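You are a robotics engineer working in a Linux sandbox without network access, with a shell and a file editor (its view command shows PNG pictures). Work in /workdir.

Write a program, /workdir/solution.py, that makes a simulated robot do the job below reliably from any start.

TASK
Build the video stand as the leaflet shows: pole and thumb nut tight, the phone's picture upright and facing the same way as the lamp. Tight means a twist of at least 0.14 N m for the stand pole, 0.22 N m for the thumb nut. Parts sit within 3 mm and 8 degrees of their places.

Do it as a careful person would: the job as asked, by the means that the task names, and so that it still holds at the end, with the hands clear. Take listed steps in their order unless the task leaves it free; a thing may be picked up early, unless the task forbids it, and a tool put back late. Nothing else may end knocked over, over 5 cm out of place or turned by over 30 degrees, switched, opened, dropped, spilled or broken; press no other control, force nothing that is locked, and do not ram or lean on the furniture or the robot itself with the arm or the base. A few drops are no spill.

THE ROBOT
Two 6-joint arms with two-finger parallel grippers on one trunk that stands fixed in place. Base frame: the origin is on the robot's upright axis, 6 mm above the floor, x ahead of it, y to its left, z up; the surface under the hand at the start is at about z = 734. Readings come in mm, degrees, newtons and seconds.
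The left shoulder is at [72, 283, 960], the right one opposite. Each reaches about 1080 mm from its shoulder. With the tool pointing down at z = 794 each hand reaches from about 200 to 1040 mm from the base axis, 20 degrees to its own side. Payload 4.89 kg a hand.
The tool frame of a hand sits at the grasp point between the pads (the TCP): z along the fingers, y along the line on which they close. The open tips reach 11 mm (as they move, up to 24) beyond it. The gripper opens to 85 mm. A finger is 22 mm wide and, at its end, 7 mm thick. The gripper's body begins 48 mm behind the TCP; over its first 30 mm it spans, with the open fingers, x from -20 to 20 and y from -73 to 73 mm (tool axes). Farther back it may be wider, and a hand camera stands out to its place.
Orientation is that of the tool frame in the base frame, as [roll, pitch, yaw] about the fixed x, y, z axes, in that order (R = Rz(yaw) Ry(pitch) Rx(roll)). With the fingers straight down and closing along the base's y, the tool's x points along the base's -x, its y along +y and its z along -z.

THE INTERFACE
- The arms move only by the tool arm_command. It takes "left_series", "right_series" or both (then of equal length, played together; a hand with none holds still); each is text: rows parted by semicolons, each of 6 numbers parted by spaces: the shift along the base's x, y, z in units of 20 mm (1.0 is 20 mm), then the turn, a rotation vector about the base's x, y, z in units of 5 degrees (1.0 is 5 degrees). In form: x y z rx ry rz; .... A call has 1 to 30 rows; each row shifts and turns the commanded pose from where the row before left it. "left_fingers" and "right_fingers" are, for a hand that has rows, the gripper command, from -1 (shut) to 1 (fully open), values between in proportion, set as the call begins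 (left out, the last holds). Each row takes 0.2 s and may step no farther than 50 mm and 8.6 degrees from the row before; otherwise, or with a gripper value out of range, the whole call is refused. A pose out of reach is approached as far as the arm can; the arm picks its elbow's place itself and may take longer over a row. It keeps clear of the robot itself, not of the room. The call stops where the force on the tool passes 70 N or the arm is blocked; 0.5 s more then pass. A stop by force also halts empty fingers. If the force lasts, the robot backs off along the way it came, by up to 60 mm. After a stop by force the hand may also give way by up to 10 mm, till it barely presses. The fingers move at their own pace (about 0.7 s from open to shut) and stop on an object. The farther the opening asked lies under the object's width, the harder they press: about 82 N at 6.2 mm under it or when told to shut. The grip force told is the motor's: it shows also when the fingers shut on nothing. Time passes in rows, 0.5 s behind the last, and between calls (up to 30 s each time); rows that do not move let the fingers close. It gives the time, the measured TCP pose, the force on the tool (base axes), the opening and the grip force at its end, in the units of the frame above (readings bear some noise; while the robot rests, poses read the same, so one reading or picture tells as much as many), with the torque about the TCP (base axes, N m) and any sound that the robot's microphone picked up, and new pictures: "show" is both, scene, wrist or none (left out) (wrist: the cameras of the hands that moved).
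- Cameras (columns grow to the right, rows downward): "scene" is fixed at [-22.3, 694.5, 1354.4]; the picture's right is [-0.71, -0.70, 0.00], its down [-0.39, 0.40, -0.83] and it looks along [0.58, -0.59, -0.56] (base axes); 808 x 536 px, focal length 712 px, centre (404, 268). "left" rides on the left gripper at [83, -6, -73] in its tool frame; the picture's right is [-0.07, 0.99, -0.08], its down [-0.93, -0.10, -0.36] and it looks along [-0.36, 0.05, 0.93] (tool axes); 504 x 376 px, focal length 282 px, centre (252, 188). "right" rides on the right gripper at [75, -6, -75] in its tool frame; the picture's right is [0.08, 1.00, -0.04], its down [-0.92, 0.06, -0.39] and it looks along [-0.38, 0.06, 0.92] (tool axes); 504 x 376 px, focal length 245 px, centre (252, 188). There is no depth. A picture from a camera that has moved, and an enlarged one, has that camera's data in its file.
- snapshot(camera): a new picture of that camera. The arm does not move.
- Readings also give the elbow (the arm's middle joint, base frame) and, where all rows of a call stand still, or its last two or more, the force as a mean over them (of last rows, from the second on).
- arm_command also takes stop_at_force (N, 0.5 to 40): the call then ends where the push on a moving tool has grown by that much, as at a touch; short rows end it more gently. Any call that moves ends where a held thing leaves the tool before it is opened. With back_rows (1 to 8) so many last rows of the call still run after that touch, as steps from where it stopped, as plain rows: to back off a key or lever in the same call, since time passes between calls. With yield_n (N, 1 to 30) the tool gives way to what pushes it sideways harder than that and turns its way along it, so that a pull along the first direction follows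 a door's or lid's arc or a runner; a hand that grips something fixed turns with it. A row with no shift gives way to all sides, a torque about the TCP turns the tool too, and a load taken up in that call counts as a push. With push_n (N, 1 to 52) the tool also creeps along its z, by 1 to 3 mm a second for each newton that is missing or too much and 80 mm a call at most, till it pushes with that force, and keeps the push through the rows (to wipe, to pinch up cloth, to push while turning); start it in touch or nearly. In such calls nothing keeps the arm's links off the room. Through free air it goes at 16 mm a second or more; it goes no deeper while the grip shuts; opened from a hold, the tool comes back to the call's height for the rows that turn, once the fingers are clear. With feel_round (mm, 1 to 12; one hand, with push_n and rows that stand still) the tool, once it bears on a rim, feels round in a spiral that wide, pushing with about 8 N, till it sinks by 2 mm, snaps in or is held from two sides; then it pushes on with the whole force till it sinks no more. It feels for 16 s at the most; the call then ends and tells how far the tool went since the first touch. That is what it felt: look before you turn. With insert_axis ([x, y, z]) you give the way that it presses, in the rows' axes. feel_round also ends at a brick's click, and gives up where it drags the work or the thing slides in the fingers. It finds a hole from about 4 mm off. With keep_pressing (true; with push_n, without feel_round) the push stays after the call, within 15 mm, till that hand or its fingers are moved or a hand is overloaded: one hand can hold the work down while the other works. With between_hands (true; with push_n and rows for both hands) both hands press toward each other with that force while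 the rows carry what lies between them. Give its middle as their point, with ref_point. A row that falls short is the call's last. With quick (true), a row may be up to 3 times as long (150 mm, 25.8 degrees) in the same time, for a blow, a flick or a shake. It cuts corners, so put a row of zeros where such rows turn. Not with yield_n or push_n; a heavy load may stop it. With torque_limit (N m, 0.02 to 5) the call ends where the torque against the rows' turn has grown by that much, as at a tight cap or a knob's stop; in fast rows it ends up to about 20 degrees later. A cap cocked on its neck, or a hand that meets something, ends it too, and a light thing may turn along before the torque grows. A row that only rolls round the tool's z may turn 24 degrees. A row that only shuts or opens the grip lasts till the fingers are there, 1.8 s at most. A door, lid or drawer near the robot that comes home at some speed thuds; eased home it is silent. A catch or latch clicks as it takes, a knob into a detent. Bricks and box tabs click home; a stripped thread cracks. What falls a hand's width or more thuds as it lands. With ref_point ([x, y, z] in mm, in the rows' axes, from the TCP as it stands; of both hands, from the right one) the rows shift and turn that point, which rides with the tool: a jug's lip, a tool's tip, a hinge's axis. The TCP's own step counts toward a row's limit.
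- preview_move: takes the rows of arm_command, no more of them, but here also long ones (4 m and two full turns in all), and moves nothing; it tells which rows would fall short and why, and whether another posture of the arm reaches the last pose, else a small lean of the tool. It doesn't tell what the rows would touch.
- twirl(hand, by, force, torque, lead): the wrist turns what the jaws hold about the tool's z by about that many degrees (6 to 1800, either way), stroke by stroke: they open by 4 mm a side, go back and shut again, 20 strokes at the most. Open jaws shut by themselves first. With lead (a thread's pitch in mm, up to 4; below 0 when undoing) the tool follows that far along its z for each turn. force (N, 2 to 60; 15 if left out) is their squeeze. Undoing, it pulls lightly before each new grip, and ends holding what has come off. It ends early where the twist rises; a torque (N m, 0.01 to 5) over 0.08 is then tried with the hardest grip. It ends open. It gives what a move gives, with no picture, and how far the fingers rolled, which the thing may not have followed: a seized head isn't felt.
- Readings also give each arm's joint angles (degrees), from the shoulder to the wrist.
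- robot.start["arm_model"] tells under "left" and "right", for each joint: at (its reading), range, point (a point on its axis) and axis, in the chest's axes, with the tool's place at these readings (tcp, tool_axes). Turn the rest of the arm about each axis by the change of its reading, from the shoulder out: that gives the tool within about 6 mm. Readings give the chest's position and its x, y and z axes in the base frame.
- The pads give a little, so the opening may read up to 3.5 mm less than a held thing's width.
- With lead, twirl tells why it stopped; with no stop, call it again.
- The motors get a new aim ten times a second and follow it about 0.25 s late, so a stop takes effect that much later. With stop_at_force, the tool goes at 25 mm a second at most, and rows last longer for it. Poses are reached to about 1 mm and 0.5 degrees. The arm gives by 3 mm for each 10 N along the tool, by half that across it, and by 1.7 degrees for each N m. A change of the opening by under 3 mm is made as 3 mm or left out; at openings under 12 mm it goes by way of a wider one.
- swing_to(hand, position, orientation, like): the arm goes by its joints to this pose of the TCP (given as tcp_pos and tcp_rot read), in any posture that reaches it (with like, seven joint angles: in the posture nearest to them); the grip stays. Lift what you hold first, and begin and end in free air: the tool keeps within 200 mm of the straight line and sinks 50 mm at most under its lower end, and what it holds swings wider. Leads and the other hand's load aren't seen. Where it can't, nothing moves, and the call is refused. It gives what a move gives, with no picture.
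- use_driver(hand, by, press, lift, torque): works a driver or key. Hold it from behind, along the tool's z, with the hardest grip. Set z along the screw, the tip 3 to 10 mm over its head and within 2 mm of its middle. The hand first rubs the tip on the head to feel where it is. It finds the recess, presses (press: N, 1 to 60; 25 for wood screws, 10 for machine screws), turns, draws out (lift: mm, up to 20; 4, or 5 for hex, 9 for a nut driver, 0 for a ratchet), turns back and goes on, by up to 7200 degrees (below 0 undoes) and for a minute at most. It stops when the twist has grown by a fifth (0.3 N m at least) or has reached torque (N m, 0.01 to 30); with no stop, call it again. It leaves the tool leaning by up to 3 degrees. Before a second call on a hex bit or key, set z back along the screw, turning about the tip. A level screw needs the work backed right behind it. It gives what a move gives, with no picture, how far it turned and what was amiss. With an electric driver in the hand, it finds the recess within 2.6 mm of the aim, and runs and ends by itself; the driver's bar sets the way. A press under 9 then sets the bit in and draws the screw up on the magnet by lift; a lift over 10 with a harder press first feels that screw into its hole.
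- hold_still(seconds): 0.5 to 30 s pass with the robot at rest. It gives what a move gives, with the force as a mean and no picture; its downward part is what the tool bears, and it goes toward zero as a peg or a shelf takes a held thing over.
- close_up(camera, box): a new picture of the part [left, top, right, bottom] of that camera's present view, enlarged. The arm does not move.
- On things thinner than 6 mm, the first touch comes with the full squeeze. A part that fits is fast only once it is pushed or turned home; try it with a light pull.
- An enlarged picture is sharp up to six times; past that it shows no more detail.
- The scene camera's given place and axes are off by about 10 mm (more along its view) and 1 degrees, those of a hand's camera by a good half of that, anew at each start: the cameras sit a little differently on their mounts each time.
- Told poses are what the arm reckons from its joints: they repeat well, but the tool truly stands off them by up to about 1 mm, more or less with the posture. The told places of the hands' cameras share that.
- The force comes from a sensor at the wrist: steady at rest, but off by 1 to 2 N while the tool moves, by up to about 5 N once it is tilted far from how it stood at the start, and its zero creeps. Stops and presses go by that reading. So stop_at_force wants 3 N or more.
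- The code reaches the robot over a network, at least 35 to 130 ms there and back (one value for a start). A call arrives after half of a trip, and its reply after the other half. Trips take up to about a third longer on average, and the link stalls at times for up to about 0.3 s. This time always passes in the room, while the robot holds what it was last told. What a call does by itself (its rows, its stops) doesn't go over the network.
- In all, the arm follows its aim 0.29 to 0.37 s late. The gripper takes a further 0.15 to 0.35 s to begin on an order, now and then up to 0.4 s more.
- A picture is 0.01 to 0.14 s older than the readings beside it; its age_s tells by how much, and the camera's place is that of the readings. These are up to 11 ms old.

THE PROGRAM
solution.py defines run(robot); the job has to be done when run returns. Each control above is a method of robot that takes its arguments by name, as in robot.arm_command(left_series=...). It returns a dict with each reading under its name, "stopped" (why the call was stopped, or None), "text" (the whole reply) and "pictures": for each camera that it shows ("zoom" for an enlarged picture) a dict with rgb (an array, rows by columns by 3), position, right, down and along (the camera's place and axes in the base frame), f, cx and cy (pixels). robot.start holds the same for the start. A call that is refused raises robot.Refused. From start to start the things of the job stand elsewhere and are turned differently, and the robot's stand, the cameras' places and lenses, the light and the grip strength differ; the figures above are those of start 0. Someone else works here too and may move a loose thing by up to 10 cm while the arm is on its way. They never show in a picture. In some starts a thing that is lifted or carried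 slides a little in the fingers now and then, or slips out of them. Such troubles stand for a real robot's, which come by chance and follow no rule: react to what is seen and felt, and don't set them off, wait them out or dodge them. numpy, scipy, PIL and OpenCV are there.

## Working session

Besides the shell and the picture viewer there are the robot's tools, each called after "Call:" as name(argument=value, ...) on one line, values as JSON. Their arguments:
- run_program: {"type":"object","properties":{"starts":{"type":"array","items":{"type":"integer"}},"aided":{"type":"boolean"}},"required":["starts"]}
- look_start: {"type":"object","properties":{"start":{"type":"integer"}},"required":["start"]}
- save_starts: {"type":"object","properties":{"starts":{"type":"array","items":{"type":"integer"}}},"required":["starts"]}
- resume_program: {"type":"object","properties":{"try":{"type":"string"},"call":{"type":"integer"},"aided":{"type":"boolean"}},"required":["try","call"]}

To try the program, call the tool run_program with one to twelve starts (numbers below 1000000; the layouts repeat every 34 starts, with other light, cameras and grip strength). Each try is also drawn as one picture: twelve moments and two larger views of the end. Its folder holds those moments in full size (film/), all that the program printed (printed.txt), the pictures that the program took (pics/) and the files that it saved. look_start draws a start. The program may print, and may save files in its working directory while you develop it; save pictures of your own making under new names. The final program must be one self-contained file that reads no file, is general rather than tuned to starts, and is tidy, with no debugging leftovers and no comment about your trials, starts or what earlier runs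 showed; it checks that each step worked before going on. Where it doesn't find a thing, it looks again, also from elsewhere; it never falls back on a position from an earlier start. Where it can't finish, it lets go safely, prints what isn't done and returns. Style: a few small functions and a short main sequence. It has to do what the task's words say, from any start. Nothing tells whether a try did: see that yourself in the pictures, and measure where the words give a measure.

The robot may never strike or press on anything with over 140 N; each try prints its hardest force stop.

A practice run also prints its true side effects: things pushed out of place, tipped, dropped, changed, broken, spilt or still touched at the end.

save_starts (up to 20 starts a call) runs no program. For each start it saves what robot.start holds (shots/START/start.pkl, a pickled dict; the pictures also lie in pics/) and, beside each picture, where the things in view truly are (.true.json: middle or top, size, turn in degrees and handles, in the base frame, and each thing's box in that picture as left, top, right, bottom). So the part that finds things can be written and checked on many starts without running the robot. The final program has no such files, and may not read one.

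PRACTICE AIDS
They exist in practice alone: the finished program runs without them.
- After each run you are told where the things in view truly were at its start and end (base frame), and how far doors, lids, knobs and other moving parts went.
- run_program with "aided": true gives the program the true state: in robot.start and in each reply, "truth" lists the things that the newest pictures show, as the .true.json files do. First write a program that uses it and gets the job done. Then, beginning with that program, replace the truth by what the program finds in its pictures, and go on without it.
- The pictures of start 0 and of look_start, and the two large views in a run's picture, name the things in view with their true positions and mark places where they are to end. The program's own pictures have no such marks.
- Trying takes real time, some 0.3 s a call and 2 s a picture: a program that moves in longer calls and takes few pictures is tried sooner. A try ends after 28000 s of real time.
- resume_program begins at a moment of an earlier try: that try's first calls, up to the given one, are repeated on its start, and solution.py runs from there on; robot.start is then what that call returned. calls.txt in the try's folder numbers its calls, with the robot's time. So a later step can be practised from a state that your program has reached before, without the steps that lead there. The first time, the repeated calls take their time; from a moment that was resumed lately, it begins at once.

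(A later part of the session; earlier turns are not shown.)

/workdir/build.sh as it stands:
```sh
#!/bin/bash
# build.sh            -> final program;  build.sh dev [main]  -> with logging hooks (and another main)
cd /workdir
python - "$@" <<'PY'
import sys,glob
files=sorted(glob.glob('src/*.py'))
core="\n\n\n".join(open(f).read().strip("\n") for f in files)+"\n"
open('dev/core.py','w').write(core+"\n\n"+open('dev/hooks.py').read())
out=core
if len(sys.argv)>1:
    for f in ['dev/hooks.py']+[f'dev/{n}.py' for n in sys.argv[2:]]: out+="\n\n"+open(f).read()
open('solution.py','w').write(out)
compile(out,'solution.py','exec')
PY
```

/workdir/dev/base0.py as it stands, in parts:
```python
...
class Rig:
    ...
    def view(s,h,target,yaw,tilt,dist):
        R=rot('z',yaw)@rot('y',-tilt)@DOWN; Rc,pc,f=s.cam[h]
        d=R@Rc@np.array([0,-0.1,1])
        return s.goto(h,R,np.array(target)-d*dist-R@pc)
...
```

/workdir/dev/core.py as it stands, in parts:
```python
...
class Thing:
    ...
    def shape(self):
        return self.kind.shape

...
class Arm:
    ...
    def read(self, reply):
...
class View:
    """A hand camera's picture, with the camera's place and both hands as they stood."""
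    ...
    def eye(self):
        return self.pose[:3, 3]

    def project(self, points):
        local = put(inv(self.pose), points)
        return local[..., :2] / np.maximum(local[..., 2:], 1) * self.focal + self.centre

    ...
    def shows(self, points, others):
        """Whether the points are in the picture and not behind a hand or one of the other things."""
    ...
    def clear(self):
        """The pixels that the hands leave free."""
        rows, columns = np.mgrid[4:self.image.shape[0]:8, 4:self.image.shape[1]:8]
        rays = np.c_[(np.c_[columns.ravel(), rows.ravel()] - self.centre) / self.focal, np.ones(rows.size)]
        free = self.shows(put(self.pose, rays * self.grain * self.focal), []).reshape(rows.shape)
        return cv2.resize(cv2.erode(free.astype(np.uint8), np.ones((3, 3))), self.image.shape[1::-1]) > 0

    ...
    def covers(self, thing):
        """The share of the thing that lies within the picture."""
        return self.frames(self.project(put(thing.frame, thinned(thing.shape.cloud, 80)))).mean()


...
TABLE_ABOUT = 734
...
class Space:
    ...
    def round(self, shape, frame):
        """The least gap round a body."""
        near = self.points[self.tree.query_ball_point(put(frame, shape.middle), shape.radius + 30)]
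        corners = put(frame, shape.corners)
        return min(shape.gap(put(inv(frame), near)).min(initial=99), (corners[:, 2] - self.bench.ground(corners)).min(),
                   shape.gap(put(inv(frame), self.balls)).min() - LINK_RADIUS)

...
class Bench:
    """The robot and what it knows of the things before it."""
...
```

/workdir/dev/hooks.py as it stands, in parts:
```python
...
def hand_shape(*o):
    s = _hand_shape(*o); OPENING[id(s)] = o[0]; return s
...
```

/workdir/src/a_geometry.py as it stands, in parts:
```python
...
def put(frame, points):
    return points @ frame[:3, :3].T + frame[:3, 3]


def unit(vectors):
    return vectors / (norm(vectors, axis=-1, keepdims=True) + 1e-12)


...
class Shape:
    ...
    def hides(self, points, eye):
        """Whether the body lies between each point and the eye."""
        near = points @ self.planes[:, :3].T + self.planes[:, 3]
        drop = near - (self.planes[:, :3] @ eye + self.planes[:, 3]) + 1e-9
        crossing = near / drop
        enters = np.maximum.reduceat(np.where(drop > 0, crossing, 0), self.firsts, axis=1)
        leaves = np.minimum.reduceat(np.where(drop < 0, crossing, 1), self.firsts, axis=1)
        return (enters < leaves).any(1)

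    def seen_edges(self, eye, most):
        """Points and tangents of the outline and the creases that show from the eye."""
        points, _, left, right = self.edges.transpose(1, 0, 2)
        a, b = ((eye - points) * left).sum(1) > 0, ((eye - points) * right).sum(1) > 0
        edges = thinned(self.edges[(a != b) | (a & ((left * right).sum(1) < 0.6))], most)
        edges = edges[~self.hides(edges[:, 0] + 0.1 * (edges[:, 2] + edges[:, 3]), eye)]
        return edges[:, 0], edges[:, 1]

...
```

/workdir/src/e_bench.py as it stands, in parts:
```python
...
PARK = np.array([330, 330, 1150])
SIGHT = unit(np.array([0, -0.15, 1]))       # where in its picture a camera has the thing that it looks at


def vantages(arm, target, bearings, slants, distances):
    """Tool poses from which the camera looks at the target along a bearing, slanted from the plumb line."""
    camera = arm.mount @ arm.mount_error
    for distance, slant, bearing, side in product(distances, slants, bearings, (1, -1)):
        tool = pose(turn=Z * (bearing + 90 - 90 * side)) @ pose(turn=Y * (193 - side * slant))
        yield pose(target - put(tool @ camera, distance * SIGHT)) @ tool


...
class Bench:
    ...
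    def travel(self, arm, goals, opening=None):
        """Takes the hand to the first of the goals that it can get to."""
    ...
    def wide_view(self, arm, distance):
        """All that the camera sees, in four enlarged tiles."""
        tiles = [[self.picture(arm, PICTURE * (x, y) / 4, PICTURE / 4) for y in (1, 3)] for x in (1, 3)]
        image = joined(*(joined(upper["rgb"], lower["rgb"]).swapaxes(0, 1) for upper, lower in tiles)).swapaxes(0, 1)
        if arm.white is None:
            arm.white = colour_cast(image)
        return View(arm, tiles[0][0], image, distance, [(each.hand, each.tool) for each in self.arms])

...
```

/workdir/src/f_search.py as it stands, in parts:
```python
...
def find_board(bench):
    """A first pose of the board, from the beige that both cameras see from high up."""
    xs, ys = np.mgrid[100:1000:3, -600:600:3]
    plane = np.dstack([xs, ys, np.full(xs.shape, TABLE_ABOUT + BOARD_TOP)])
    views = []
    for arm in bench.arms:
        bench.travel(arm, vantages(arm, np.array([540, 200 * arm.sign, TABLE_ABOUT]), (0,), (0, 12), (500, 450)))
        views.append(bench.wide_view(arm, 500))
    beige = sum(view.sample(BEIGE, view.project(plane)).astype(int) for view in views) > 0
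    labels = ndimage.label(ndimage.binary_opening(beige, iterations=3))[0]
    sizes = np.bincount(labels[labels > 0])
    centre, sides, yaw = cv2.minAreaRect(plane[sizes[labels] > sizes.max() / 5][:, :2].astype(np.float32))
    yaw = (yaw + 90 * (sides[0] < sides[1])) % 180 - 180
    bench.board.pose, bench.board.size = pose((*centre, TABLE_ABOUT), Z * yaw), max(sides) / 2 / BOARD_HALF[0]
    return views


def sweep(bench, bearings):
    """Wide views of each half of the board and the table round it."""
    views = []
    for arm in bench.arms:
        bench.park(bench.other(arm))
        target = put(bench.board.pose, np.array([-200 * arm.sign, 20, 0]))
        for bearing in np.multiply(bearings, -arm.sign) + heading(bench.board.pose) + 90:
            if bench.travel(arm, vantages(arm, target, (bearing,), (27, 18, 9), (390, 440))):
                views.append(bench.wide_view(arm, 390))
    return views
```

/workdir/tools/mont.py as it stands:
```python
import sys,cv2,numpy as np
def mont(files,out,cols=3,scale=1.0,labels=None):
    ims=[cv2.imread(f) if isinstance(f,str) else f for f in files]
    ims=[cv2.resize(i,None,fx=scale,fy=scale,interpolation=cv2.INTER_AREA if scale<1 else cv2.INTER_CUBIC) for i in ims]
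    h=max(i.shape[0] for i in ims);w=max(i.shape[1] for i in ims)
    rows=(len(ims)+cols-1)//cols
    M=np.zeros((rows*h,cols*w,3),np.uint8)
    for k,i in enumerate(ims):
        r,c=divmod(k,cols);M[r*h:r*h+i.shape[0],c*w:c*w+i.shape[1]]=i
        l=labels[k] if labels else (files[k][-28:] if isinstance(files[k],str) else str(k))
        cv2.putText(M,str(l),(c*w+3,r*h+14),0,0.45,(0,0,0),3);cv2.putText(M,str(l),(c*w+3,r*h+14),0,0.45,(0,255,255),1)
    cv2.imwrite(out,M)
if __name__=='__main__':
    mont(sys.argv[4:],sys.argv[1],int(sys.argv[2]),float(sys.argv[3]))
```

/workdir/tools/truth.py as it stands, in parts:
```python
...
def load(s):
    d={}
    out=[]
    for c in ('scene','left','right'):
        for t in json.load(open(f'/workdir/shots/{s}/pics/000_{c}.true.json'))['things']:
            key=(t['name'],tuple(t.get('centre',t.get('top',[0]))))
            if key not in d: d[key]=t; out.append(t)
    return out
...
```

```bash
cd /workdir && python - <<'EOF'
p='/workdir/src/a_geometry.py'; s=open(p).read()
s=s.replace('''"""Whether the body lies between each point and the eye."""''','''"""Whether the body lies between each point and the eye; the eye's own housing does not count."""''')
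s=s.replace("return (enters < leaves).any(1)","return (enters < np.minimum(leaves, 1 - 25 / norm(points - eye, axis=1, keepdims=True))).any(1)")
open(p,'w').write(s)
p='/workdir/src/f_search.py'; s=open(p).read()
s=s.replace("np.array([540, 200 * arm.sign, TABLE_ABOUT]), (0,), (0, 12), (500, 450)","np.array([600, 200 * arm.sign, TABLE_ABOUT]), (0,), (0, 12), (560, 500, 450)")
open(p,'w').write(s)
EOF
./build.sh dev main_survey
cat > dev/off.py <<'EOF'
import sys,glob; sys.path[:0]=['/workdir/dev','/workdir/tools']
import core
from core import *
from mont import mont
from types import SimpleNamespace as NS
def unpack(b,packed):
    out=[]
    for p in packed:
        arm=b.arms[p['side']=='right']; arm.white=np.ones(3); arm.mount_error=p['mount_error']
        t=p['told']
        v=View(arm,dict(right=t[:3,0],down=t[:3,1],along=t[:3,2],position=t[:3,3],f=p['focal'],cx=p['centre'][0]+.5,cy=p['centre'][1]+.5),cv2.imdecode(p['png'],1),p['grain']*p['focal'],[(hand_shape(o),f) for o,f in p['hands']])
        out.append(v)
    return out
def survey_of(s):
    f=sorted(glob.glob(f'/workdir/runs/*_start{s}/survey.pkl'))[-1]
    d=pickle.load(open(f,'rb')); b=Bench(NS(start=d['start'])); b.board.pose,b.board.size=d['board']
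    return b,unpack(b,d['views']),d['truth']
EOF
cat >> dev/hooks.py <<'EOF'
def overlay(view, things, others=(), zoom=1, colour=(0, 255, 255)):
    im = cv2.resize(view.image[..., ::-1], None, fx=zoom, fy=zoom, interpolation=cv2.INTER_CUBIC)
    for t in things:
        if t.pose is None or not view.covers(t): continue
        pts = put(t.frame, t.shape.seen_edges(put(inv(t.frame), view.eye), 900)[0])
        pts = pts[view.shows(pts, [o for o in others if o.name != t.name])]
        for u in ((view.project(pts) + .5) * zoom - .5).round().astype(int): im[u[1], u[0]] = colour
    return im
EOF
cat > dev/t1.py <<'EOF'
from off import *
b,views,truth=survey_of(0)
ims=[overlay(v,[b.board])*(0.6+0.4*v.clear[...,None]) for v in views]
mont([i.astype(np.uint8) for i in ims],'/workdir/view/a.png',4,0.45)
EOF
python dev/t1.py
```

```text
Traceback (most recent call last):
  File "/workdir/dev/t1.py", line 3, in <module>
    ims=[overlay(v,[b.board])*(0.6+0.4*v.clear[...,None]) for v in views]
         ^^^^^^^
NameError: name 'overlay' is not defined
```

View /workdir/view/a.png

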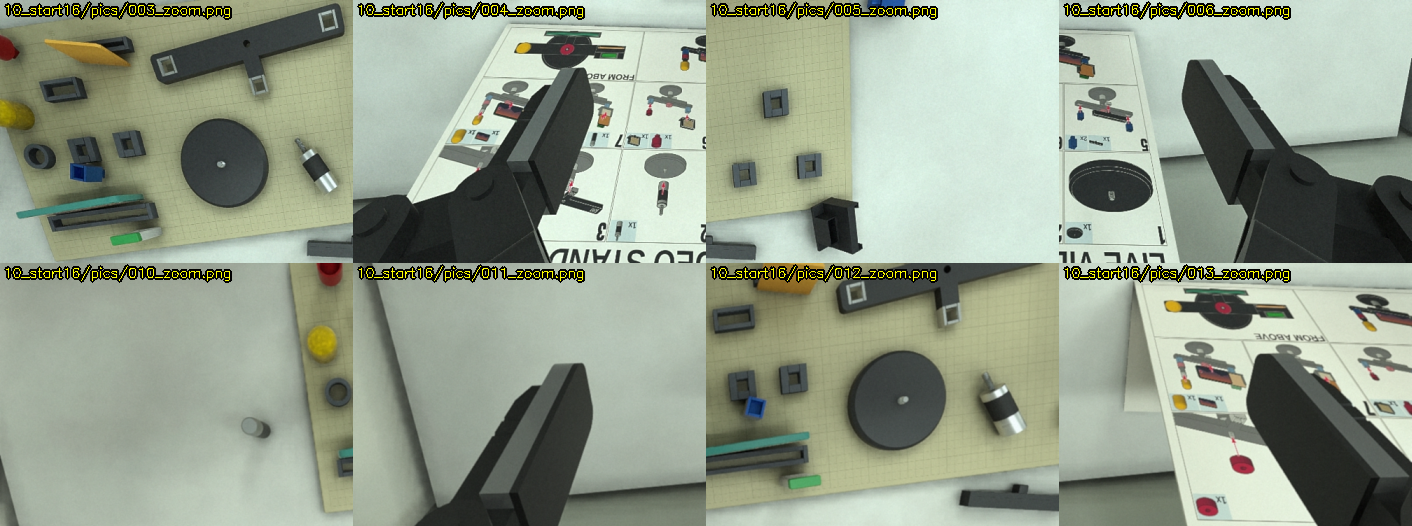

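```bash
cd /workdir && ./build.sh dev main_survey && python dev/t1.py
```

```text
(no output)
```

View /workdir/view/a.png

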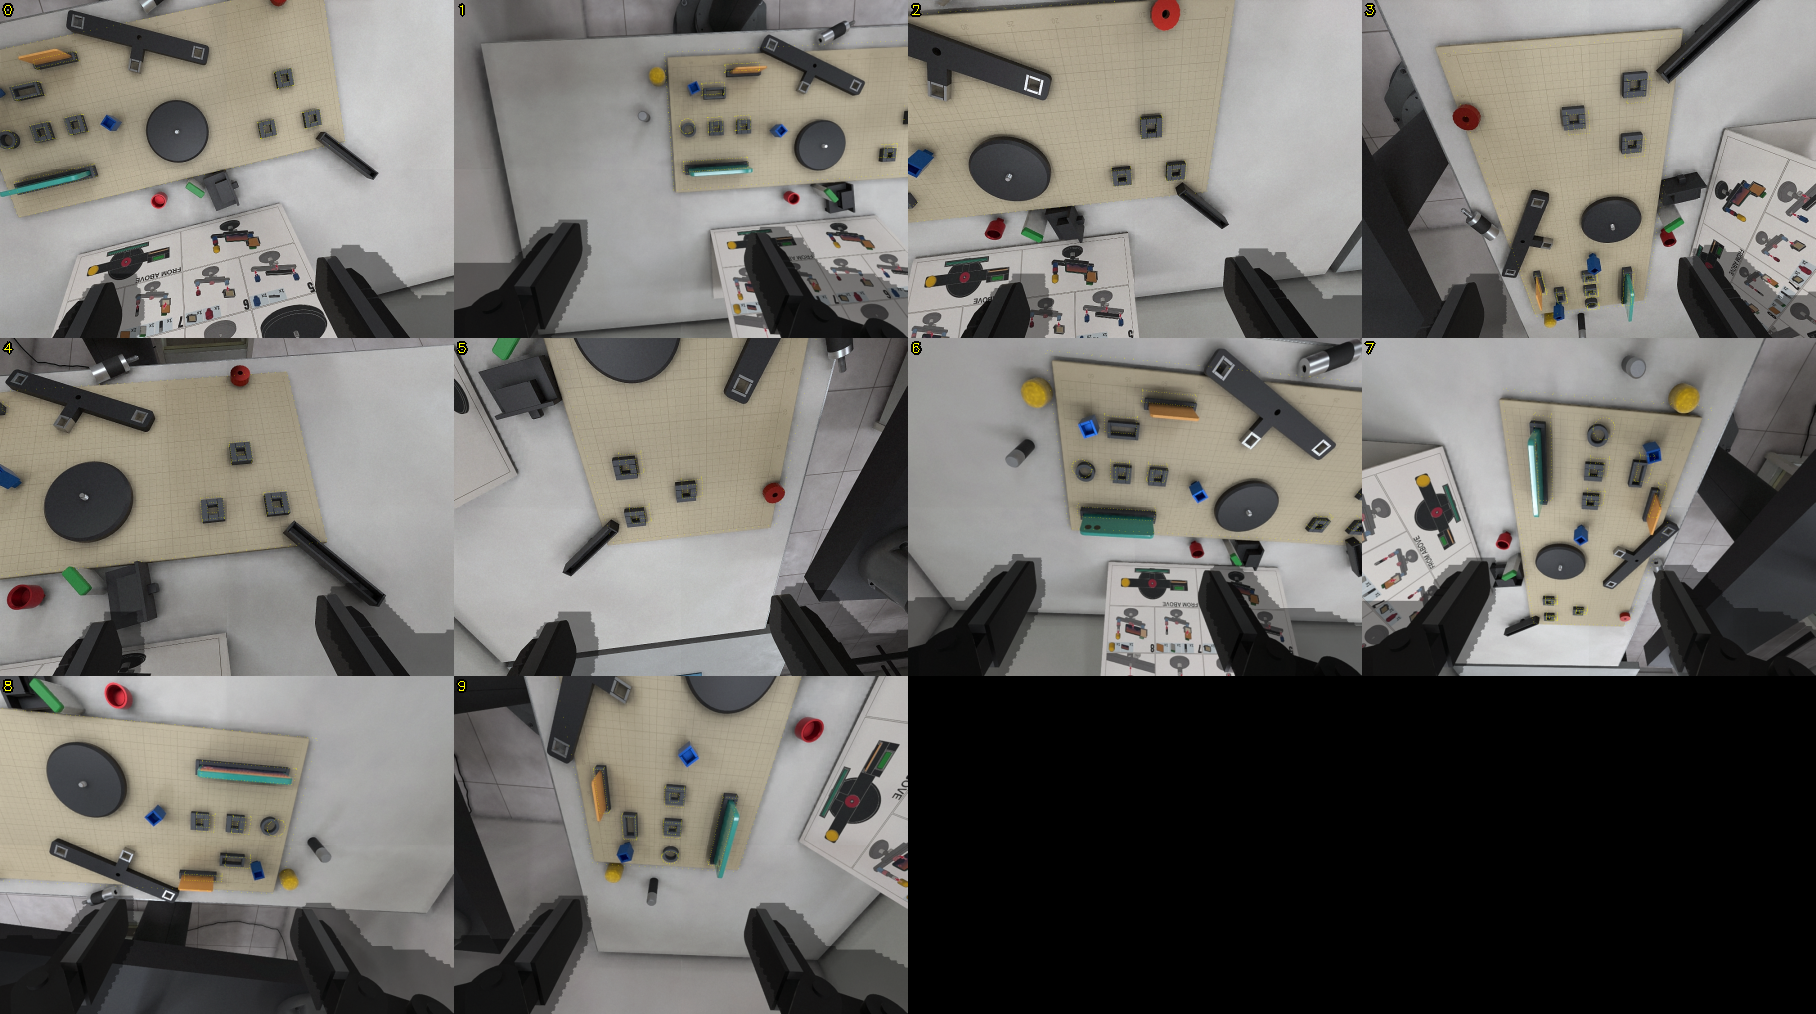

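```bash
cd /workdir && python - <<'EOF'
p='/workdir/src/e_bench.py'; s=open(p).read()
s=s.replace('''SIGHT = unit(np.array([0, -0.15, 1]))       # where in its picture a camera has the thing that it looks at
''','''CAMERA_SLANT = 25       # between a camera's axis and its tool's
''').replace("Y * (193 - side * slant)","Y * (180 + CAMERA_SLANT - side * slant)").replace("distance * SIGHT","distance * Z")
open(p,'w').write(s)
p='/workdir/src/f_search.py'; s=open(p).read()
s=s.replace("np.array([600, 200 * arm.sign, TABLE_ABOUT]), (0,), (0, 12)","np.array([580, 180 * arm.sign, TABLE_ABOUT]), (0,), (5, 15)")
s=s.replace("""            if bench.travel(arm, vantages(arm, target, (bearing,), (27, 18, 9), (390, 440))):
                views.append(bench.wide_view(arm, 390))""","""            if bench.travel(arm, vantages(arm, target, (bearing,), (27, 18, 9), (distance, distance + 50))):
                views.append(bench.wide_view(arm, distance))""")
s=s.replace("target = put(bench.board.pose, np.array([-200 * arm.sign, 20, 0]))","target, distance = put(bench.board.pose, np.array([-200 * arm.sign, 15, 0])), 1.5 * arm.focal")
open(p,'w').write(s)
EOF
./build.sh dev main_survey
```

```text
(no output)
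```

Call:
run_program(starts=[0,1,2,3,4,8,9,10,16,21,24,33], aided=true)

```text
start 0: the program ran to its end; ended at 61 s after 65 calls; force stops 0; side effects: none; picture: runs/011_start0/film.png
truly, at the start (base frame, mm): stand foot middle [535.0, 118.0, 760.0], turned -5.0 degrees; cross bar middle [389.0, 65.0, 752.0], turned 72.0 degrees; riser middle [510.0, 8.0, 765.0], turned -40.0 degrees; riser middle [441.0, -181.0, 765.0], turned -60.0 degrees; phone cradle middle [610.0, 438.0, 750.0], turned 50.0 degrees; demo phone middle [602.0, -112.0, 777.0], turned 98.0 degrees; video lamp middle [653.0, 192.0, 753.0], turned 17.0 degrees; amber diffuser middle [396.0, -77.0, 774.0], turned -82.0 degrees; lamp battery middle [640.0, 140.0, 763.0], turned 49.0 degrees; microphone holder middle [659.0, 69.0, 751.0], turned -36.0 degrees; microphone middle [504.0, -278.0, 766.0], turned -179.0 degrees; windscreen middle [419.0, -257.0, 752.0]; stand pole middle [294.0, 114.0, 747.0], turned 123.0 degrees; thumb nut middle [315.0, 320.0, 754.0], turned -149.0 degrees; video stand leaflet middle [822.0, 113.0, 867.0], turned -81.0 degrees; beige work board middle [480.0, 100.0, 747.0], turned -82.0 degrees
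truly, at the end (base frame, mm): stand foot middle [535.0, 118.0, 760.0], turned -5.0 degrees; cross bar middle [389.0, 65.0, 752.0], turned 72.0 degrees; riser middle [510.0, 8.0, 765.0], turned -40.0 degrees; riser middle [441.0, -181.0, 765.0], turned -60.0 degrees; phone cradle middle [610.0, 438.0, 750.0], turned 50.0 degrees; demo phone middle [602.0, -112.0, 777.0], turned 98.0 degrees; video lamp middle [653.0, 192.0, 753.0], turned 17.0 degrees; amber diffuser middle [396.0, -77.0, 774.0], turned -82.0 degrees; lamp battery middle [640.0, 140.0, 763.0], turned 49.0 degrees; microphone holder middle [659.0, 69.0, 751.0], turned -36.0 degrees; microphone middle [504.0, -278.0, 766.0], turned -179.0 degrees; windscreen middle [419.0, -257.0, 752.0]; stand pole middle [294.0, 114.0, 747.0], turned 123.0 degrees; thumb nut middle [315.0, 320.0, 754.0], turned -149.0 degrees; beige work board middle [480.0, 100.0, 747.0], turned -82.0 degrees; video stand leaflet middle [822.0, 113.0, 867.0], turned -81.0 degrees
[    7|   2|c12] board [482.5  94.4 734. ] -82.69424104690552 0.9728068958629261 [{'name': 'beige work board', 'centre': [480.0, 100.0, 747.0], 'size': [647.0, 294.0, 25.0], 'yaw': -82.0, 'tilt': 0, 'foot_top_z': [734.0, 760.0]}]
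[   49|   2|c65] 10

start 1: the program ran to its end; ended at 61 s after 65 calls; force stops 0; side effects: none; picture: runs/011_start1/film.png
truly, at the start (base frame, mm): stand foot middle [527.0, -48.0, 761.0], turned -105.0 degrees; cross bar middle [403.0, -5.0, 753.0], turned 75.0 degrees; riser middle [478.0, 258.0, 766.0], turned 10.0 degrees; riser middle [655.0, -197.0, 755.0], turned -52.0 degrees; phone cradle middle [723.0, 188.0, 751.0], turned -2.0 degrees; demo phone middle [513.0, -265.0, 778.0], turned 75.0 degrees; video lamp middle [686.0, -36.0, 760.0], turned -149.0 degrees; amber diffuser middle [340.0, -155.0, 774.0], turned -105.0 degrees; lamp battery middle [308.0, -158.0, 775.0], turned -9.0 degrees; microphone holder middle [596.0, -292.0, 749.0], turned -117.0 degrees; microphone middle [458.0, -325.0, 778.0], turned -168.0 degrees; windscreen middle [530.0, -156.0, 765.0]; stand pole middle [453.0, 134.0, 760.0], turned -19.0 degrees; thumb nut middle [434.0, 261.0, 755.0], turned -11.0 degrees; beige work board middle [483.0, -27.0, 748.0], turned -105.0 degrees; video stand leaflet middle [855.0, -161.0, 868.0], turned -99.0 degrees
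truly, at the end (base frame, mm): stand foot middle [527.0, -48.0, 761.0], turned -105.0 degrees; cross bar middle [403.0, -5.0, 753.0], turned 75.0 degrees; riser middle [478.0, 258.0, 766.0], turned 10.0 degrees; riser middle [655.0, -197.0, 755.0], turned -52.0 degrees; phone cradle middle [723.0, 188.0, 751.0], turned -2.0 degrees; demo phone middle [513.0, -265.0, 778.0], turned 75.0 degrees; video lamp middle [686.0, -36.0, 760.0], turned -149.0 degrees; amber diffuser middle [340.0, -155.0, 774.0], turned -105.0 degrees; lamp battery middle [308.0, -158.0, 775.0], turned -9.0 degrees; microphone holder middle [596.0, -292.0, 749.0], turned -117.0 degrees; microphone middle [458.0, -325.0, 778.0], turned -168.0 degrees; windscreen middle [530.0, -156.0, 765.0]; stand pole middle [453.0, 134.0, 760.0], turned -19.0 degrees; thumb nut middle [434.0, 261.0, 755.0], turned -11.0 degrees; beige work board middle [483.0, -27.0, 748.0], turned -105.0 degrees; video stand leaflet middle [855.0, -161.0, 868.0], turned -99.0 degrees
[    8|   2|c12] board [480.  -24.8 734. ] -106.50436401367188 0.925062422318892 [{'name': 'beige work board', 'centre': [483.0, -27.0, 748.0], 'size': [634.0, 288.0, 25.0], 'yaw': -105.0, 'tilt': 0, 'foot_top_z': [736.0, 761.0]}]
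[   51|   2|c65] 10

start 2: the program ran to its end; ended at 56 s after 64 calls; force stops 0; side effects: none; picture: runs/011_start2/film.png
truly, at the start (base frame, mm): stand foot middle [507.0, 12.0, 757.0], turned -72.0 degrees; cross bar middle [392.0, 8.0, 750.0], turned 92.0 degrees; riser middle [539.0, -85.0, 763.0], turned 159.0 degrees; riser middle [638.0, 161.0, 742.0], turned 96.0 degrees; phone cradle middle [658.0, 299.0, 748.0], turned 174.0 degrees; demo phone middle [576.0, -211.0, 775.0], turned 92.0 degrees; video lamp middle [323.0, 399.0, 753.0], turned 29.0 degrees; amber diffuser middle [376.0, -155.0, 771.0], turned -88.0 degrees; lamp battery middle [300.0, -190.0, 760.0], turned -102.0 degrees; microphone holder middle [346.0, -350.0, 749.0], turned 56.0 degrees; microphone middle [558.0, -337.0, 764.0], turned -172.0 degrees; windscreen middle [359.0, -273.0, 762.0]; stand pole middle [539.0, 102.0, 756.0], turned -73.0 degrees; thumb nut middle [490.0, 174.0, 752.0], turned 6.0 degrees; video stand leaflet middle [773.0, 28.0, 865.0], turned -85.0 degrees; beige work board middle [478.0, 10.0, 745.0], turned -88.0 degrees
truly, at the end (base frame, mm): stand foot middle [507.0, 12.0, 757.0], turned -72.0 degrees; cross bar middle [392.0, 8.0, 750.0], turned 92.0 degrees; riser middle [539.0, -85.0, 763.0], turned 159.0 degrees; riser middle [638.0, 161.0, 742.0], turned 96.0 degrees; phone cradle middle [658.0, 299.0, 748.0], turned 174.0 degrees; demo phone middle [576.0, -211.0, 775.0], turned 92.0 degrees; video lamp middle [323.0, 399.0, 753.0], turned 29.0 degrees; amber diffuser middle [376.0, -155.0, 771.0], turned -88.0 degrees; lamp battery middle [300.0, -190.0, 760.0], turned -102.0 degrees; microphone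 holder middle [346.0, -350.0, 749.0], turned 56.0 degrees; microphone middle [558.0, -337.0, 764.0], turned -172.0 degrees; windscreen middle [359.0, -273.0, 762.0]; stand pole middle [539.0, 102.0, 756.0], turned -73.0 degrees; thumb nut middle [490.0, 174.0, 752.0], turned 6.0 degrees; beige work board middle [478.0, 10.0, 745.0], turned -88.0 degrees; video stand leaflet middle [773.0, 28.0, 865.0], turned -85.0 degrees
[    7|   2|c12] board [483.5   9.9 734. ] -88.5217274427414 0.9677424575343276 [{'name': 'beige work board', 'centre': [478.0, 10.0, 745.0], 'size': [637.0, 289.0, 25.0], 'yaw': -88.0, 'tilt': 0, 'foot_top_z': [732.0, 757.0]}]
[   46|   2|c64] 10

start 3: the program ran to its end; ended at 60 s after 59 calls; force stops 0; side effects: none; picture: runs/011_start3/film.png
truly, at the start (base frame, mm): stand foot middle [705.0, -80.0, 768.0], turned 133.0 degrees; cross bar middle [562.0, -86.0, 760.0], turned -70.0 degrees; riser middle [487.0, 146.0, 774.0], turned 135.0 degrees; riser middle [766.0, -214.0, 774.0], turned -35.0 degrees; phone cradle middle [684.0, 120.0, 770.0], turned 146.0 degrees; demo phone middle [765.0, -321.0, 786.0], turned 96.0 degrees; video lamp middle [726.0, 301.0, 761.0], turned -155.0 degrees; amber diffuser middle [557.0, -277.0, 783.0], turned -84.0 degrees; lamp battery middle [799.0, -328.0, 783.0], turned 87.0 degrees; microphone holder middle [706.0, -188.0, 772.0], turned -45.0 degrees; microphone middle [713.0, -496.0, 775.0], turned -56.0 degrees; windscreen middle [656.0, -427.0, 772.0]; stand pole middle [447.0, 95.0, 759.0], turned -60.0 degrees; thumb nut middle [779.0, -167.0, 762.0], turned -15.0 degrees; beige work board middle [648.0, -99.0, 755.0], turned -84.0 degrees
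truly, at the end (base frame, mm): stand foot middle [705.0, -80.0, 768.0], turned 133.0 degrees; cross bar middle [562.0, -86.0, 760.0], turned -70.0 degrees; riser middle [487.0, 146.0, 774.0], turned 135.0 degrees; riser middle [766.0, -214.0, 774.0], turned -35.0 degrees; phone cradle middle [684.0, 120.0, 770.0], turned 146.0 degrees; demo phone middle [765.0, -321.0, 786.0], turned 96.0 degrees; video lamp middle [726.0, 301.0, 761.0], turned -155.0 degrees; amber diffuser middle [557.0, -277.0, 783.0], turned -84.0 degrees; lamp battery middle [799.0, -328.0, 783.0], turned 87.0 degrees; microphone holder middle [706.0, -188.0, 772.0], turned -45.0 degrees; microphone middle [713.0, -496.0, 775.0], turned -56.0 degrees; windscreen middle [656.0, -427.0, 772.0]; stand pole middle [447.0, 95.0, 759.0], turned -60.0 degrees; thumb nut middle [779.0, -167.0, 762.0], turned -15.0 degrees; beige work board middle [648.0, -99.0, 755.0], turned -84.0 degrees; video stand leaflet middle [1004.0, -103.0, 875.0], turned -90.0 degrees
[    8|   2|c12] board [ 646.9 -101.5  734. ] -84.92039203643799 0.9936579848780777 [{'name': 'beige work board', 'centre': [648.0, -99.0, 755.0], 'size': [658.0, 299.0, 26.0], 'yaw': -84.0, 'tilt': 0, 'foot_top_z': [742.0, 768.0]}]
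[   48|   2|c59] 9

start 4: the program ran to its end; ended at 62 s after 65 calls; force stops 0; side effects: none; picture: runs/011_start4/film.png
truly, at the start (base frame, mm): stand foot middle [570.0, 35.0, 775.0], turned -123.0 degrees; cross bar middle [427.0, 91.0, 767.0], turned 97.0 degrees; riser middle [305.0, 342.0, 781.0], turned 98.0 degrees; riser middle [693.0, 161.0, 759.0], turned 96.0 degrees; phone cradle middle [609.0, 344.0, 765.0], turned -72.0 degrees; demo phone middle [638.0, -101.0, 793.0], turned 103.0 degrees; video lamp middle [495.0, 328.0, 791.0], turned -95.0 degrees; amber diffuser middle [430.0, -86.0, 789.0], turned -77.0 degrees; lamp battery middle [408.0, -120.0, 790.0], turned 43.0 degrees; microphone holder middle [543.0, 232.0, 779.0], turned -60.0 degrees; microphone middle [626.0, -189.0, 793.0], turned 140.0 degrees; windscreen middle [522.0, -247.0, 768.0]; stand pole middle [411.0, 353.0, 774.0], turned -28.0 degrees; thumb nut middle [314.0, 245.0, 769.0], turned 66.0 degrees; video stand leaflet middle [829.0, 142.0, 882.0], turned -86.0 degrees; beige work board middle [496.0, 98.0, 762.0], turned -77.0 degrees
truly, at the end (base frame, mm): stand foot middle [570.0, 35.0, 775.0], turned -123.0 degrees; cross bar middle [427.0, 91.0, 767.0], turned 97.0 degrees; riser middle [305.0, 342.0, 781.0], turned 98.0 degrees; riser middle [693.0, 161.0, 759.0], turned 96.0 degrees; phone cradle middle [609.0, 344.0, 765.0], turned -72.0 degrees; demo phone middle [638.0, -101.0, 793.0], turned 103.0 degrees; video lamp middle [495.0, 328.0, 791.0], turned -95.0 degrees; amber diffuser middle [430.0, -86.0, 789.0], turned -77.0 degrees; lamp battery middle [408.0, -120.0, 790.0], turned 43.0 degrees; microphone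 holder middle [543.0, 232.0, 779.0], turned -60.0 degrees; microphone middle [626.0, -189.0, 793.0], turned 140.0 degrees; windscreen middle [522.0, -247.0, 768.0]; stand pole middle [411.0, 353.0, 774.0], turned -28.0 degrees; thumb nut middle [314.0, 245.0, 769.0], turned 66.0 degrees; beige work board middle [496.0, 98.0, 762.0], turned -77.0 degrees; video stand leaflet middle [829.0, 142.0, 882.0], turned -86.0 degrees
[    8|   2|c12] board [494.   91.7 734. ] -76.77871990203857 0.99601875073982 [{'name': 'beige work board', 'centre': [496.0, 98.0, 762.0], 'size': [646.0, 294.0, 25.0], 'yaw': -77.0, 'tilt': 0, 'foot_top_z': [750.0, 775.0]}]
[   48|   2|c65] 10

start 8: the program ran to its end; ended at 63 s after 65 calls; force stops 0; side effects: none; picture: runs/011_start8/film.png
truly, at the start (base frame, mm): stand foot middle [447.0, -88.0, 758.0], turned -173.0 degrees; cross bar middle [341.0, -38.0, 750.0], turned 92.0 degrees; riser middle [384.0, 149.0, 764.0], turned 34.0 degrees; riser middle [599.0, 81.0, 752.0], turned -13.0 degrees; phone cradle middle [335.0, 160.0, 760.0], turned 111.0 degrees; demo phone middle [532.0, -263.0, 776.0], turned 92.0 degrees; video lamp middle [532.0, 223.0, 774.0], turned 168.0 degrees; amber diffuser middle [327.0, -207.0, 773.0], turned -88.0 degrees; lamp battery middle [492.0, -282.0, 773.0], turned -69.0 degrees; microphone holder middle [366.0, -177.0, 762.0], turned -9.0 degrees; microphone middle [479.0, -390.0, 765.0], turned -14.0 degrees; windscreen middle [552.0, -84.0, 763.0]; stand pole middle [434.0, 126.0, 757.0], turned 20.0 degrees; thumb nut middle [325.0, 303.0, 743.0], turned 111.0 degrees; video stand leaflet middle [765.0, 1.0, 865.0], turned -83.0 degrees; beige work board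 middle [430.0, -35.0, 745.0], turned -88.0 degrees
truly, at the end (base frame, mm): stand foot middle [447.0, -88.0, 758.0], turned -173.0 degrees; cross bar middle [341.0, -38.0, 750.0], turned 92.0 degrees; riser middle [384.0, 149.0, 764.0], turned 34.0 degrees; riser middle [599.0, 81.0, 752.0], turned -13.0 degrees; phone cradle middle [335.0, 160.0, 760.0], turned 111.0 degrees; demo phone middle [532.0, -263.0, 776.0], turned 92.0 degrees; video lamp middle [532.0, 223.0, 774.0], turned 168.0 degrees; amber diffuser middle [327.0, -207.0, 773.0], turned -88.0 degrees; lamp battery middle [492.0, -282.0, 773.0], turned -69.0 degrees; microphone holder middle [366.0, -177.0, 762.0], turned -9.0 degrees; microphone middle [479.0, -390.0, 765.0], turned -14.0 degrees; windscreen middle [552.0, -84.0, 763.0]; stand pole middle [434.0, 126.0, 757.0], turned 20.0 degrees; thumb nut middle [325.0, 303.0, 743.0], turned 111.0 degrees; beige work board middle [430.0, -35.0, 745.0], turned -88.0 degrees; video stand leaflet middle [765.0, 1.0, 865.0], turned -83.0 degrees
[    9|   2|c12] board [427.9 -23.3 734. ] -88.06319952011108 0.9911112467447917 [{'name': 'beige work board', 'centre': [430.0, -35.0, 745.0], 'size': [658.0, 299.0, 26.0], 'yaw': -88.0, 'tilt': 0, 'foot_top_z': [732.0, 758.0]}]
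[   49|   2|c65] 10

start 9: the program ran to its end; ended at 57 s after 59 calls; force stops 0; side effects: none; picture: runs/011_start9/film.png
truly, at the start (base frame, mm): stand foot middle [682.0, 5.0, 770.0], turned 166.0 degrees; cross bar middle [571.0, -31.0, 763.0], turned 68.0 degrees; riser middle [666.0, -110.0, 776.0], turned 81.0 degrees; riser middle [748.0, 53.0, 776.0], turned -158.0 degrees; phone cradle middle [681.0, 139.0, 772.0], turned 170.0 degrees; demo phone middle [690.0, -278.0, 788.0], turned 78.0 degrees; video lamp middle [601.0, 359.0, 774.0], turned -83.0 degrees; amber diffuser middle [499.0, -176.0, 784.0], turned -103.0 degrees; lamp battery middle [716.0, -190.0, 785.0], turned -1.0 degrees; microphone holder middle [452.0, -384.0, 762.0], turned 51.0 degrees; microphone middle [614.0, -423.0, 777.0], turned -138.0 degrees; windscreen middle [783.0, -271.0, 763.0]; stand pole middle [858.0, 147.0, 758.0], turned -119.0 degrees; thumb nut middle [785.0, 21.0, 765.0], turned 17.0 degrees; beige work board middle [648.0, -40.0, 758.0], turned -102.0 degrees
truly, at the end (base frame, mm): stand foot middle [682.0, 5.0, 770.0], turned 166.0 degrees; cross bar middle [571.0, -31.0, 763.0], turned 68.0 degrees; riser middle [666.0, -110.0, 776.0], turned 81.0 degrees; riser middle [748.0, 53.0, 776.0], turned -158.0 degrees; phone cradle middle [681.0, 139.0, 772.0], turned 170.0 degrees; demo phone middle [690.0, -278.0, 788.0], turned 78.0 degrees; video lamp middle [601.0, 359.0, 774.0], turned -83.0 degrees; amber diffuser middle [499.0, -176.0, 784.0], turned -103.0 degrees; lamp battery middle [716.0, -190.0, 785.0], turned -1.0 degrees; microphone holder middle [452.0, -384.0, 762.0], turned 51.0 degrees; microphone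 middle [614.0, -423.0, 777.0], turned -138.0 degrees; windscreen middle [783.0, -271.0, 763.0]; stand pole middle [858.0, 147.0, 758.0], turned -119.0 degrees; thumb nut middle [785.0, 21.0, 765.0], turned 17.0 degrees; beige work board middle [648.0, -40.0, 758.0], turned -102.0 degrees; video stand leaflet middle [964.0, -129.0, 878.0], turned -101.0 degrees
[    8|   2|c12] board [659.2 -34.6 734. ] -102.3390884399414 0.9788428104285037 [{'name': 'beige work board', 'centre': [648.0, -40.0, 758.0], 'size': [635.0, 288.0, 25.0], 'yaw': -102.0, 'tilt': 0, 'foot_top_z': [745.0, 770.0]}]
[   46|   2|c59] 9

start 10: the program ran to its end; ended at 63 s after 65 calls; force stops 0; side effects: none; picture: runs/011_start10/film.png
truly, at the start (base frame, mm): stand foot middle [526.0, -28.0, 765.0], turned -98.0 degrees; cross bar middle [405.0, -23.0, 757.0], turned 91.0 degrees; riser middle [616.0, -136.0, 759.0], turned 33.0 degrees; riser middle [568.0, -306.0, 770.0], turned -56.0 degrees; phone cradle middle [528.0, 171.0, 767.0], turned 176.0 degrees; demo phone middle [531.0, -275.0, 782.0], turned 82.0 degrees; video lamp middle [686.0, 185.0, 768.0], turned -160.0 degrees; amber diffuser middle [349.0, -189.0, 778.0], turned -98.0 degrees; lamp battery middle [573.0, -207.0, 779.0], turned 102.0 degrees; microphone holder middle [299.0, -198.0, 757.0], turned 36.0 degrees; microphone middle [420.0, -385.0, 749.0], turned 12.0 degrees; windscreen middle [368.0, -417.0, 757.0]; stand pole middle [669.0, 98.0, 752.0], turned -41.0 degrees; thumb nut middle [379.0, 220.0, 759.0], turned -54.0 degrees; beige work board middle [472.0, -46.0, 752.0], turned -98.0 degrees; video stand leaflet middle [796.0, -82.0, 873.0], turned -99.0 degrees
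truly, at the end (base frame, mm): stand foot middle [526.0, -28.0, 765.0], turned -98.0 degrees; cross bar middle [405.0, -23.0, 757.0], turned 91.0 degrees; riser middle [616.0, -136.0, 759.0], turned 33.0 degrees; riser middle [568.0, -306.0, 770.0], turned -56.0 degrees; phone cradle middle [528.0, 171.0, 767.0], turned 176.0 degrees; demo phone middle [531.0, -275.0, 782.0], turned 82.0 degrees; video lamp middle [686.0, 185.0, 768.0], turned -160.0 degrees; amber diffuser middle [349.0, -189.0, 778.0], turned -98.0 degrees; lamp battery middle [573.0, -207.0, 779.0], turned 102.0 degrees; microphone holder middle [299.0, -198.0, 757.0], turned 36.0 degrees; microphone middle [420.0, -385.0, 749.0], turned 12.0 degrees; windscreen middle [368.0, -417.0, 757.0]; stand pole middle [669.0, 98.0, 752.0], turned -41.0 degrees; thumb nut middle [379.0, 220.0, 759.0], turned -54.0 degrees; beige work board middle [472.0, -46.0, 752.0], turned -98.0 degrees; video stand leaflet middle [796.0, -82.0, 873.0], turned -99.0 degrees
[    8|   2|c12] board [466.4 -46.3 734. ] -97.82907104492188 0.9327577533143939 [{'name': 'beige work board', 'centre': [472.0, -46.0, 752.0], 'size': [621.0, 282.0, 24.0], 'yaw': -98.0, 'tilt': 0, 'foot_top_z': [740.0, 765.0]}]
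[   49|   2|c65] 10

start 16: the program ran to its end; ended at 65 s after 65 calls; force stops 0; side effects: none; picture: runs/011_start16/film.png
truly, at the start (base frame, mm): stand foot middle [470.0, 27.0, 772.0], turned -163.0 degrees; cross bar middle [348.0, 78.0, 764.0], turned 102.0 degrees; riser middle [285.0, 430.0, 756.0], turned -94.0 degrees; riser middle [476.0, -148.0, 778.0], turned 76.0 degrees; phone cradle middle [590.0, 201.0, 755.0], turned -94.0 degrees; demo phone middle [517.0, -156.0, 790.0], turned 98.0 degrees; video lamp middle [564.0, 377.0, 777.0], turned -164.0 degrees; amber diffuser middle [340.0, -110.0, 786.0], turned -96.0 degrees; lamp battery middle [560.0, -95.0, 787.0], turned -83.0 degrees; microphone holder middle [326.0, -224.0, 775.0], turned 41.0 degrees; microphone middle [493.0, -317.0, 778.0], turned 56.0 degrees; windscreen middle [401.0, -236.0, 776.0]; stand pole middle [474.0, 149.0, 771.0], turned -57.0 degrees; thumb nut middle [237.0, 185.0, 754.0], turned -30.0 degrees; beige work board middle [418.0, 68.0, 759.0], turned -84.0 degrees; video stand leaflet middle [754.0, 96.0, 879.0], turned -94.0 degrees
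truly, at the end (base frame, mm): stand foot middle [470.0, 27.0, 772.0], turned -163.0 degrees; cross bar middle [348.0, 78.0, 764.0], turned 102.0 degrees; riser middle [285.0, 430.0, 756.0], turned -94.0 degrees; riser middle [476.0, -148.0, 778.0], turned 76.0 degrees; phone cradle middle [590.0, 201.0, 755.0], turned -94.0 degrees; demo phone middle [517.0, -156.0, 790.0], turned 98.0 degrees; video lamp middle [564.0, 377.0, 777.0], turned -164.0 degrees; amber diffuser middle [340.0, -110.0, 786.0], turned -96.0 degrees; lamp battery middle [560.0, -95.0, 787.0], turned -83.0 degrees; microphone holder middle [326.0, -224.0, 775.0], turned 41.0 degrees; microphone middle [493.0, -317.0, 778.0], turned 56.0 degrees; windscreen middle [401.0, -236.0, 776.0]; stand pole middle [474.0, 149.0, 771.0], turned -57.0 degrees; thumb nut middle [237.0, 185.0, 754.0], turned -30.0 degrees; beige work board middle [418.0, 68.0, 759.0], turned -84.0 degrees; video stand leaflet middle [754.0, 96.0, 879.0], turned -94.0 degrees
[    8|   2|c12] board [409.3  72.9 734. ] -84.68545389175415 1.0028584798177083 [{'name': 'beige work board', 'centre': [418.0, 68.0, 759.0], 'size': [656.0, 298.0, 26.0], 'yaw': -84.0, 'tilt': 0, 'foot_top_z': [746.0, 772.0]}]
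[   53|   2|c65] 10

start 21: the program ran to its end; ended at 64 s after 65 calls; force stops 0; side effects: none; picture: runs/011_start21/film.png
truly, at the start (base frame, mm): stand foot middle [513.0, 40.0, 774.0], turned -113.0 degrees; cross bar middle [397.0, 40.0, 766.0], turned 97.0 degrees; riser middle [661.0, 268.0, 768.0], turned 4.0 degrees; riser middle [438.0, -275.0, 780.0], turned 158.0 degrees; phone cradle middle [623.0, 24.0, 762.0], turned -99.0 degrees; demo phone middle [542.0, -200.0, 791.0], turned 86.0 degrees; video lamp middle [562.0, 262.0, 790.0], turned -112.0 degrees; amber diffuser middle [345.0, -124.0, 788.0], turned -94.0 degrees; lamp battery middle [521.0, -105.0, 789.0], turned -27.0 degrees; microphone holder middle [295.0, 22.0, 765.0], turned -49.0 degrees; microphone middle [510.0, -61.0, 792.0], turned 165.0 degrees; windscreen middle [619.0, -251.0, 766.0]; stand pole middle [481.0, 449.0, 761.0], turned 133.0 degrees; thumb nut middle [635.0, 194.0, 759.0], turned -110.0 degrees; beige work board middle [463.0, 34.0, 761.0], turned -94.0 degrees; video stand leaflet middle [808.0, 56.0, 881.0], turned -86.0 degrees
truly, at the end (base frame, mm): stand foot middle [513.0, 40.0, 774.0], turned -113.0 degrees; cross bar middle [397.0, 40.0, 766.0], turned 97.0 degrees; riser middle [661.0, 268.0, 768.0], turned 4.0 degrees; riser middle [438.0, -275.0, 780.0], turned 158.0 degrees; phone cradle middle [623.0, 24.0, 762.0], turned -99.0 degrees; demo phone middle [542.0, -200.0, 791.0], turned 86.0 degrees; video lamp middle [562.0, 262.0, 790.0], turned -112.0 degrees; amber diffuser middle [345.0, -124.0, 788.0], turned -94.0 degrees; lamp battery middle [521.0, -105.0, 789.0], turned -27.0 degrees; microphone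 holder middle [295.0, 22.0, 765.0], turned -49.0 degrees; microphone middle [510.0, -61.0, 792.0], turned 165.0 degrees; windscreen middle [619.0, -251.0, 766.0]; stand pole middle [481.0, 449.0, 761.0], turned 133.0 degrees; thumb nut middle [635.0, 194.0, 759.0], turned -110.0 degrees; beige work board middle [463.0, 34.0, 761.0], turned -94.0 degrees; video stand leaflet middle [808.0, 56.0, 881.0], turned -86.0 degrees
[    8|   2|c12] board [461.7  39.5 734. ] -93.81407928466797 0.9808530865293561 [{'name': 'beige work board', 'centre': [463.0, 34.0, 761.0], 'size': [651.0, 296.0, 26.0], 'yaw': -94.0, 'tilt': 0, 'foot_top_z': [748.0, 774.0]}]
[   48|   2|c65] 10

start 24: the program ran to its end; ended at 60 s after 65 calls; force stops 0; side effects: none; picture: runs/011_start24/film.png
truly, at the start (base frame, mm): stand foot middle [628.0, -7.0, 760.0], turned -88.0 degrees; cross bar middle [480.0, 3.0, 753.0], turned -89.0 degrees; riser middle [651.0, 163.0, 766.0], turned 114.0 degrees; riser middle [680.0, -218.0, 755.0], turned 54.0 degrees; phone cradle middle [758.0, -18.0, 751.0], turned -104.0 degrees; demo phone middle [593.0, -225.0, 777.0], turned 81.0 degrees; video lamp middle [561.0, 348.0, 764.0], turned 116.0 degrees; amber diffuser middle [439.0, -130.0, 774.0], turned -102.0 degrees; lamp battery middle [355.0, -248.0, 763.0], turned 21.0 degrees; microphone holder middle [605.0, -375.0, 749.0], turned 172.0 degrees; microphone middle [568.0, -290.0, 778.0], turned -136.0 degrees; windscreen middle [710.0, -307.0, 753.0]; stand pole middle [573.0, 243.0, 760.0], turned 164.0 degrees; thumb nut middle [626.0, 105.0, 755.0], turned -50.0 degrees; video stand leaflet middle [928.0, -112.0, 869.0], turned -99.0 degrees; beige work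 board middle [571.0, 2.0, 748.0], turned -102.0 degrees
truly, at the end (base frame, mm): stand foot middle [628.0, -7.0, 760.0], turned -88.0 degrees; cross bar middle [480.0, 3.0, 753.0], turned -89.0 degrees; riser middle [651.0, 163.0, 766.0], turned 114.0 degrees; riser middle [680.0, -218.0, 755.0], turned 54.0 degrees; phone cradle middle [758.0, -18.0, 751.0], turned -104.0 degrees; demo phone middle [593.0, -225.0, 777.0], turned 81.0 degrees; video lamp middle [561.0, 348.0, 764.0], turned 116.0 degrees; amber diffuser middle [439.0, -130.0, 774.0], turned -102.0 degrees; lamp battery middle [355.0, -248.0, 763.0], turned 21.0 degrees; microphone holder middle [605.0, -375.0, 749.0], turned 172.0 degrees; microphone middle [568.0, -290.0, 778.0], turned -136.0 degrees; windscreen middle [710.0, -307.0, 753.0]; stand pole middle [573.0, 243.0, 760.0], turned 164.0 degrees; thumb nut middle [626.0, 105.0, 755.0], turned -50.0 degrees; beige work board middle [571.0, 2.0, 748.0], turned -102.0 degrees; video stand leaflet middle [928.0, -112.0, 869.0], turned -99.0 degrees
[    8|   2|c12] board [571.5  -0.9 734. ] -102.52880859375 0.9204752604166667 [{'name': 'beige work board', 'centre': [571.0, 2.0, 748.0], 'size': [615.0, 280.0, 24.0], 'yaw': -102.0, 'tilt': 0, 'foot_top_z': [736.0, 760.0]}]
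[   49|   2|c65] 10

start 33: the program ran to its end; ended at 62 s after 65 calls; force stops 0; side effects: none; picture: runs/011_start33/film.png
truly, at the start (base frame, mm): stand foot middle [699.0, 99.0, 767.0], turned 176.0 degrees; cross bar middle [558.0, 63.0, 759.0], turned 85.0 degrees; riser middle [500.0, 256.0, 773.0], turned 61.0 degrees; riser middle [586.0, -243.0, 773.0], turned 158.0 degrees; phone cradle middle [830.0, 338.0, 757.0], turned -92.0 degrees; demo phone middle [710.0, -190.0, 785.0], turned 87.0 degrees; video lamp middle [669.0, 288.0, 783.0], turned -22.0 degrees; amber diffuser middle [518.0, -118.0, 782.0], turned -99.0 degrees; lamp battery middle [799.0, -109.0, 759.0], turned -3.0 degrees; microphone holder middle [526.0, -246.0, 771.0], turned -80.0 degrees; microphone middle [509.0, -213.0, 786.0], turned 113.0 degrees; windscreen middle [454.0, 10.0, 764.0]; stand pole middle [673.0, 204.0, 766.0], turned 79.0 degrees; thumb nut middle [511.0, 317.0, 761.0], turned -7.0 degrees; beige work board middle [627.0, 46.0, 754.0], turned -93.0 degrees; video stand leaflet middle [982.0, -11.0, 874.0], turned -84.0 degrees
truly, at the end (base frame, mm): stand foot middle [699.0, 99.0, 767.0], turned 176.0 degrees; cross bar middle [558.0, 63.0, 759.0], turned 85.0 degrees; riser middle [500.0, 256.0, 773.0], turned 61.0 degrees; riser middle [586.0, -243.0, 773.0], turned 158.0 degrees; phone cradle middle [830.0, 338.0, 757.0], turned -92.0 degrees; demo phone middle [710.0, -190.0, 785.0], turned 87.0 degrees; video lamp middle [669.0, 288.0, 783.0], turned -22.0 degrees; amber diffuser middle [518.0, -118.0, 782.0], turned -99.0 degrees; lamp battery middle [799.0, -109.0, 759.0], turned -3.0 degrees; microphone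 holder middle [526.0, -246.0, 771.0], turned -80.0 degrees; microphone middle [509.0, -213.0, 786.0], turned 113.0 degrees; windscreen middle [454.0, 10.0, 764.0]; stand pole middle [673.0, 204.0, 766.0], turned 79.0 degrees; thumb nut middle [511.0, 317.0, 761.0], turned -7.0 degrees; beige work board middle [627.0, 46.0, 754.0], turned -93.0 degrees; video stand leaflet middle [982.0, -11.0, 874.0], turned -84.0 degrees
[    8|   2|c12] board [632.1  53.2 734. ] -92.26050567626953 0.9940224387428978 [{'name': 'beige work board', 'centre': [627.0, 46.0, 754.0], 'size': [660.0, 300.0, 26.0], 'yaw': -93.0, 'tilt': 0, 'foot_top_z': [741.0, 767.0]}]
[   48|   3|c65] 10
```

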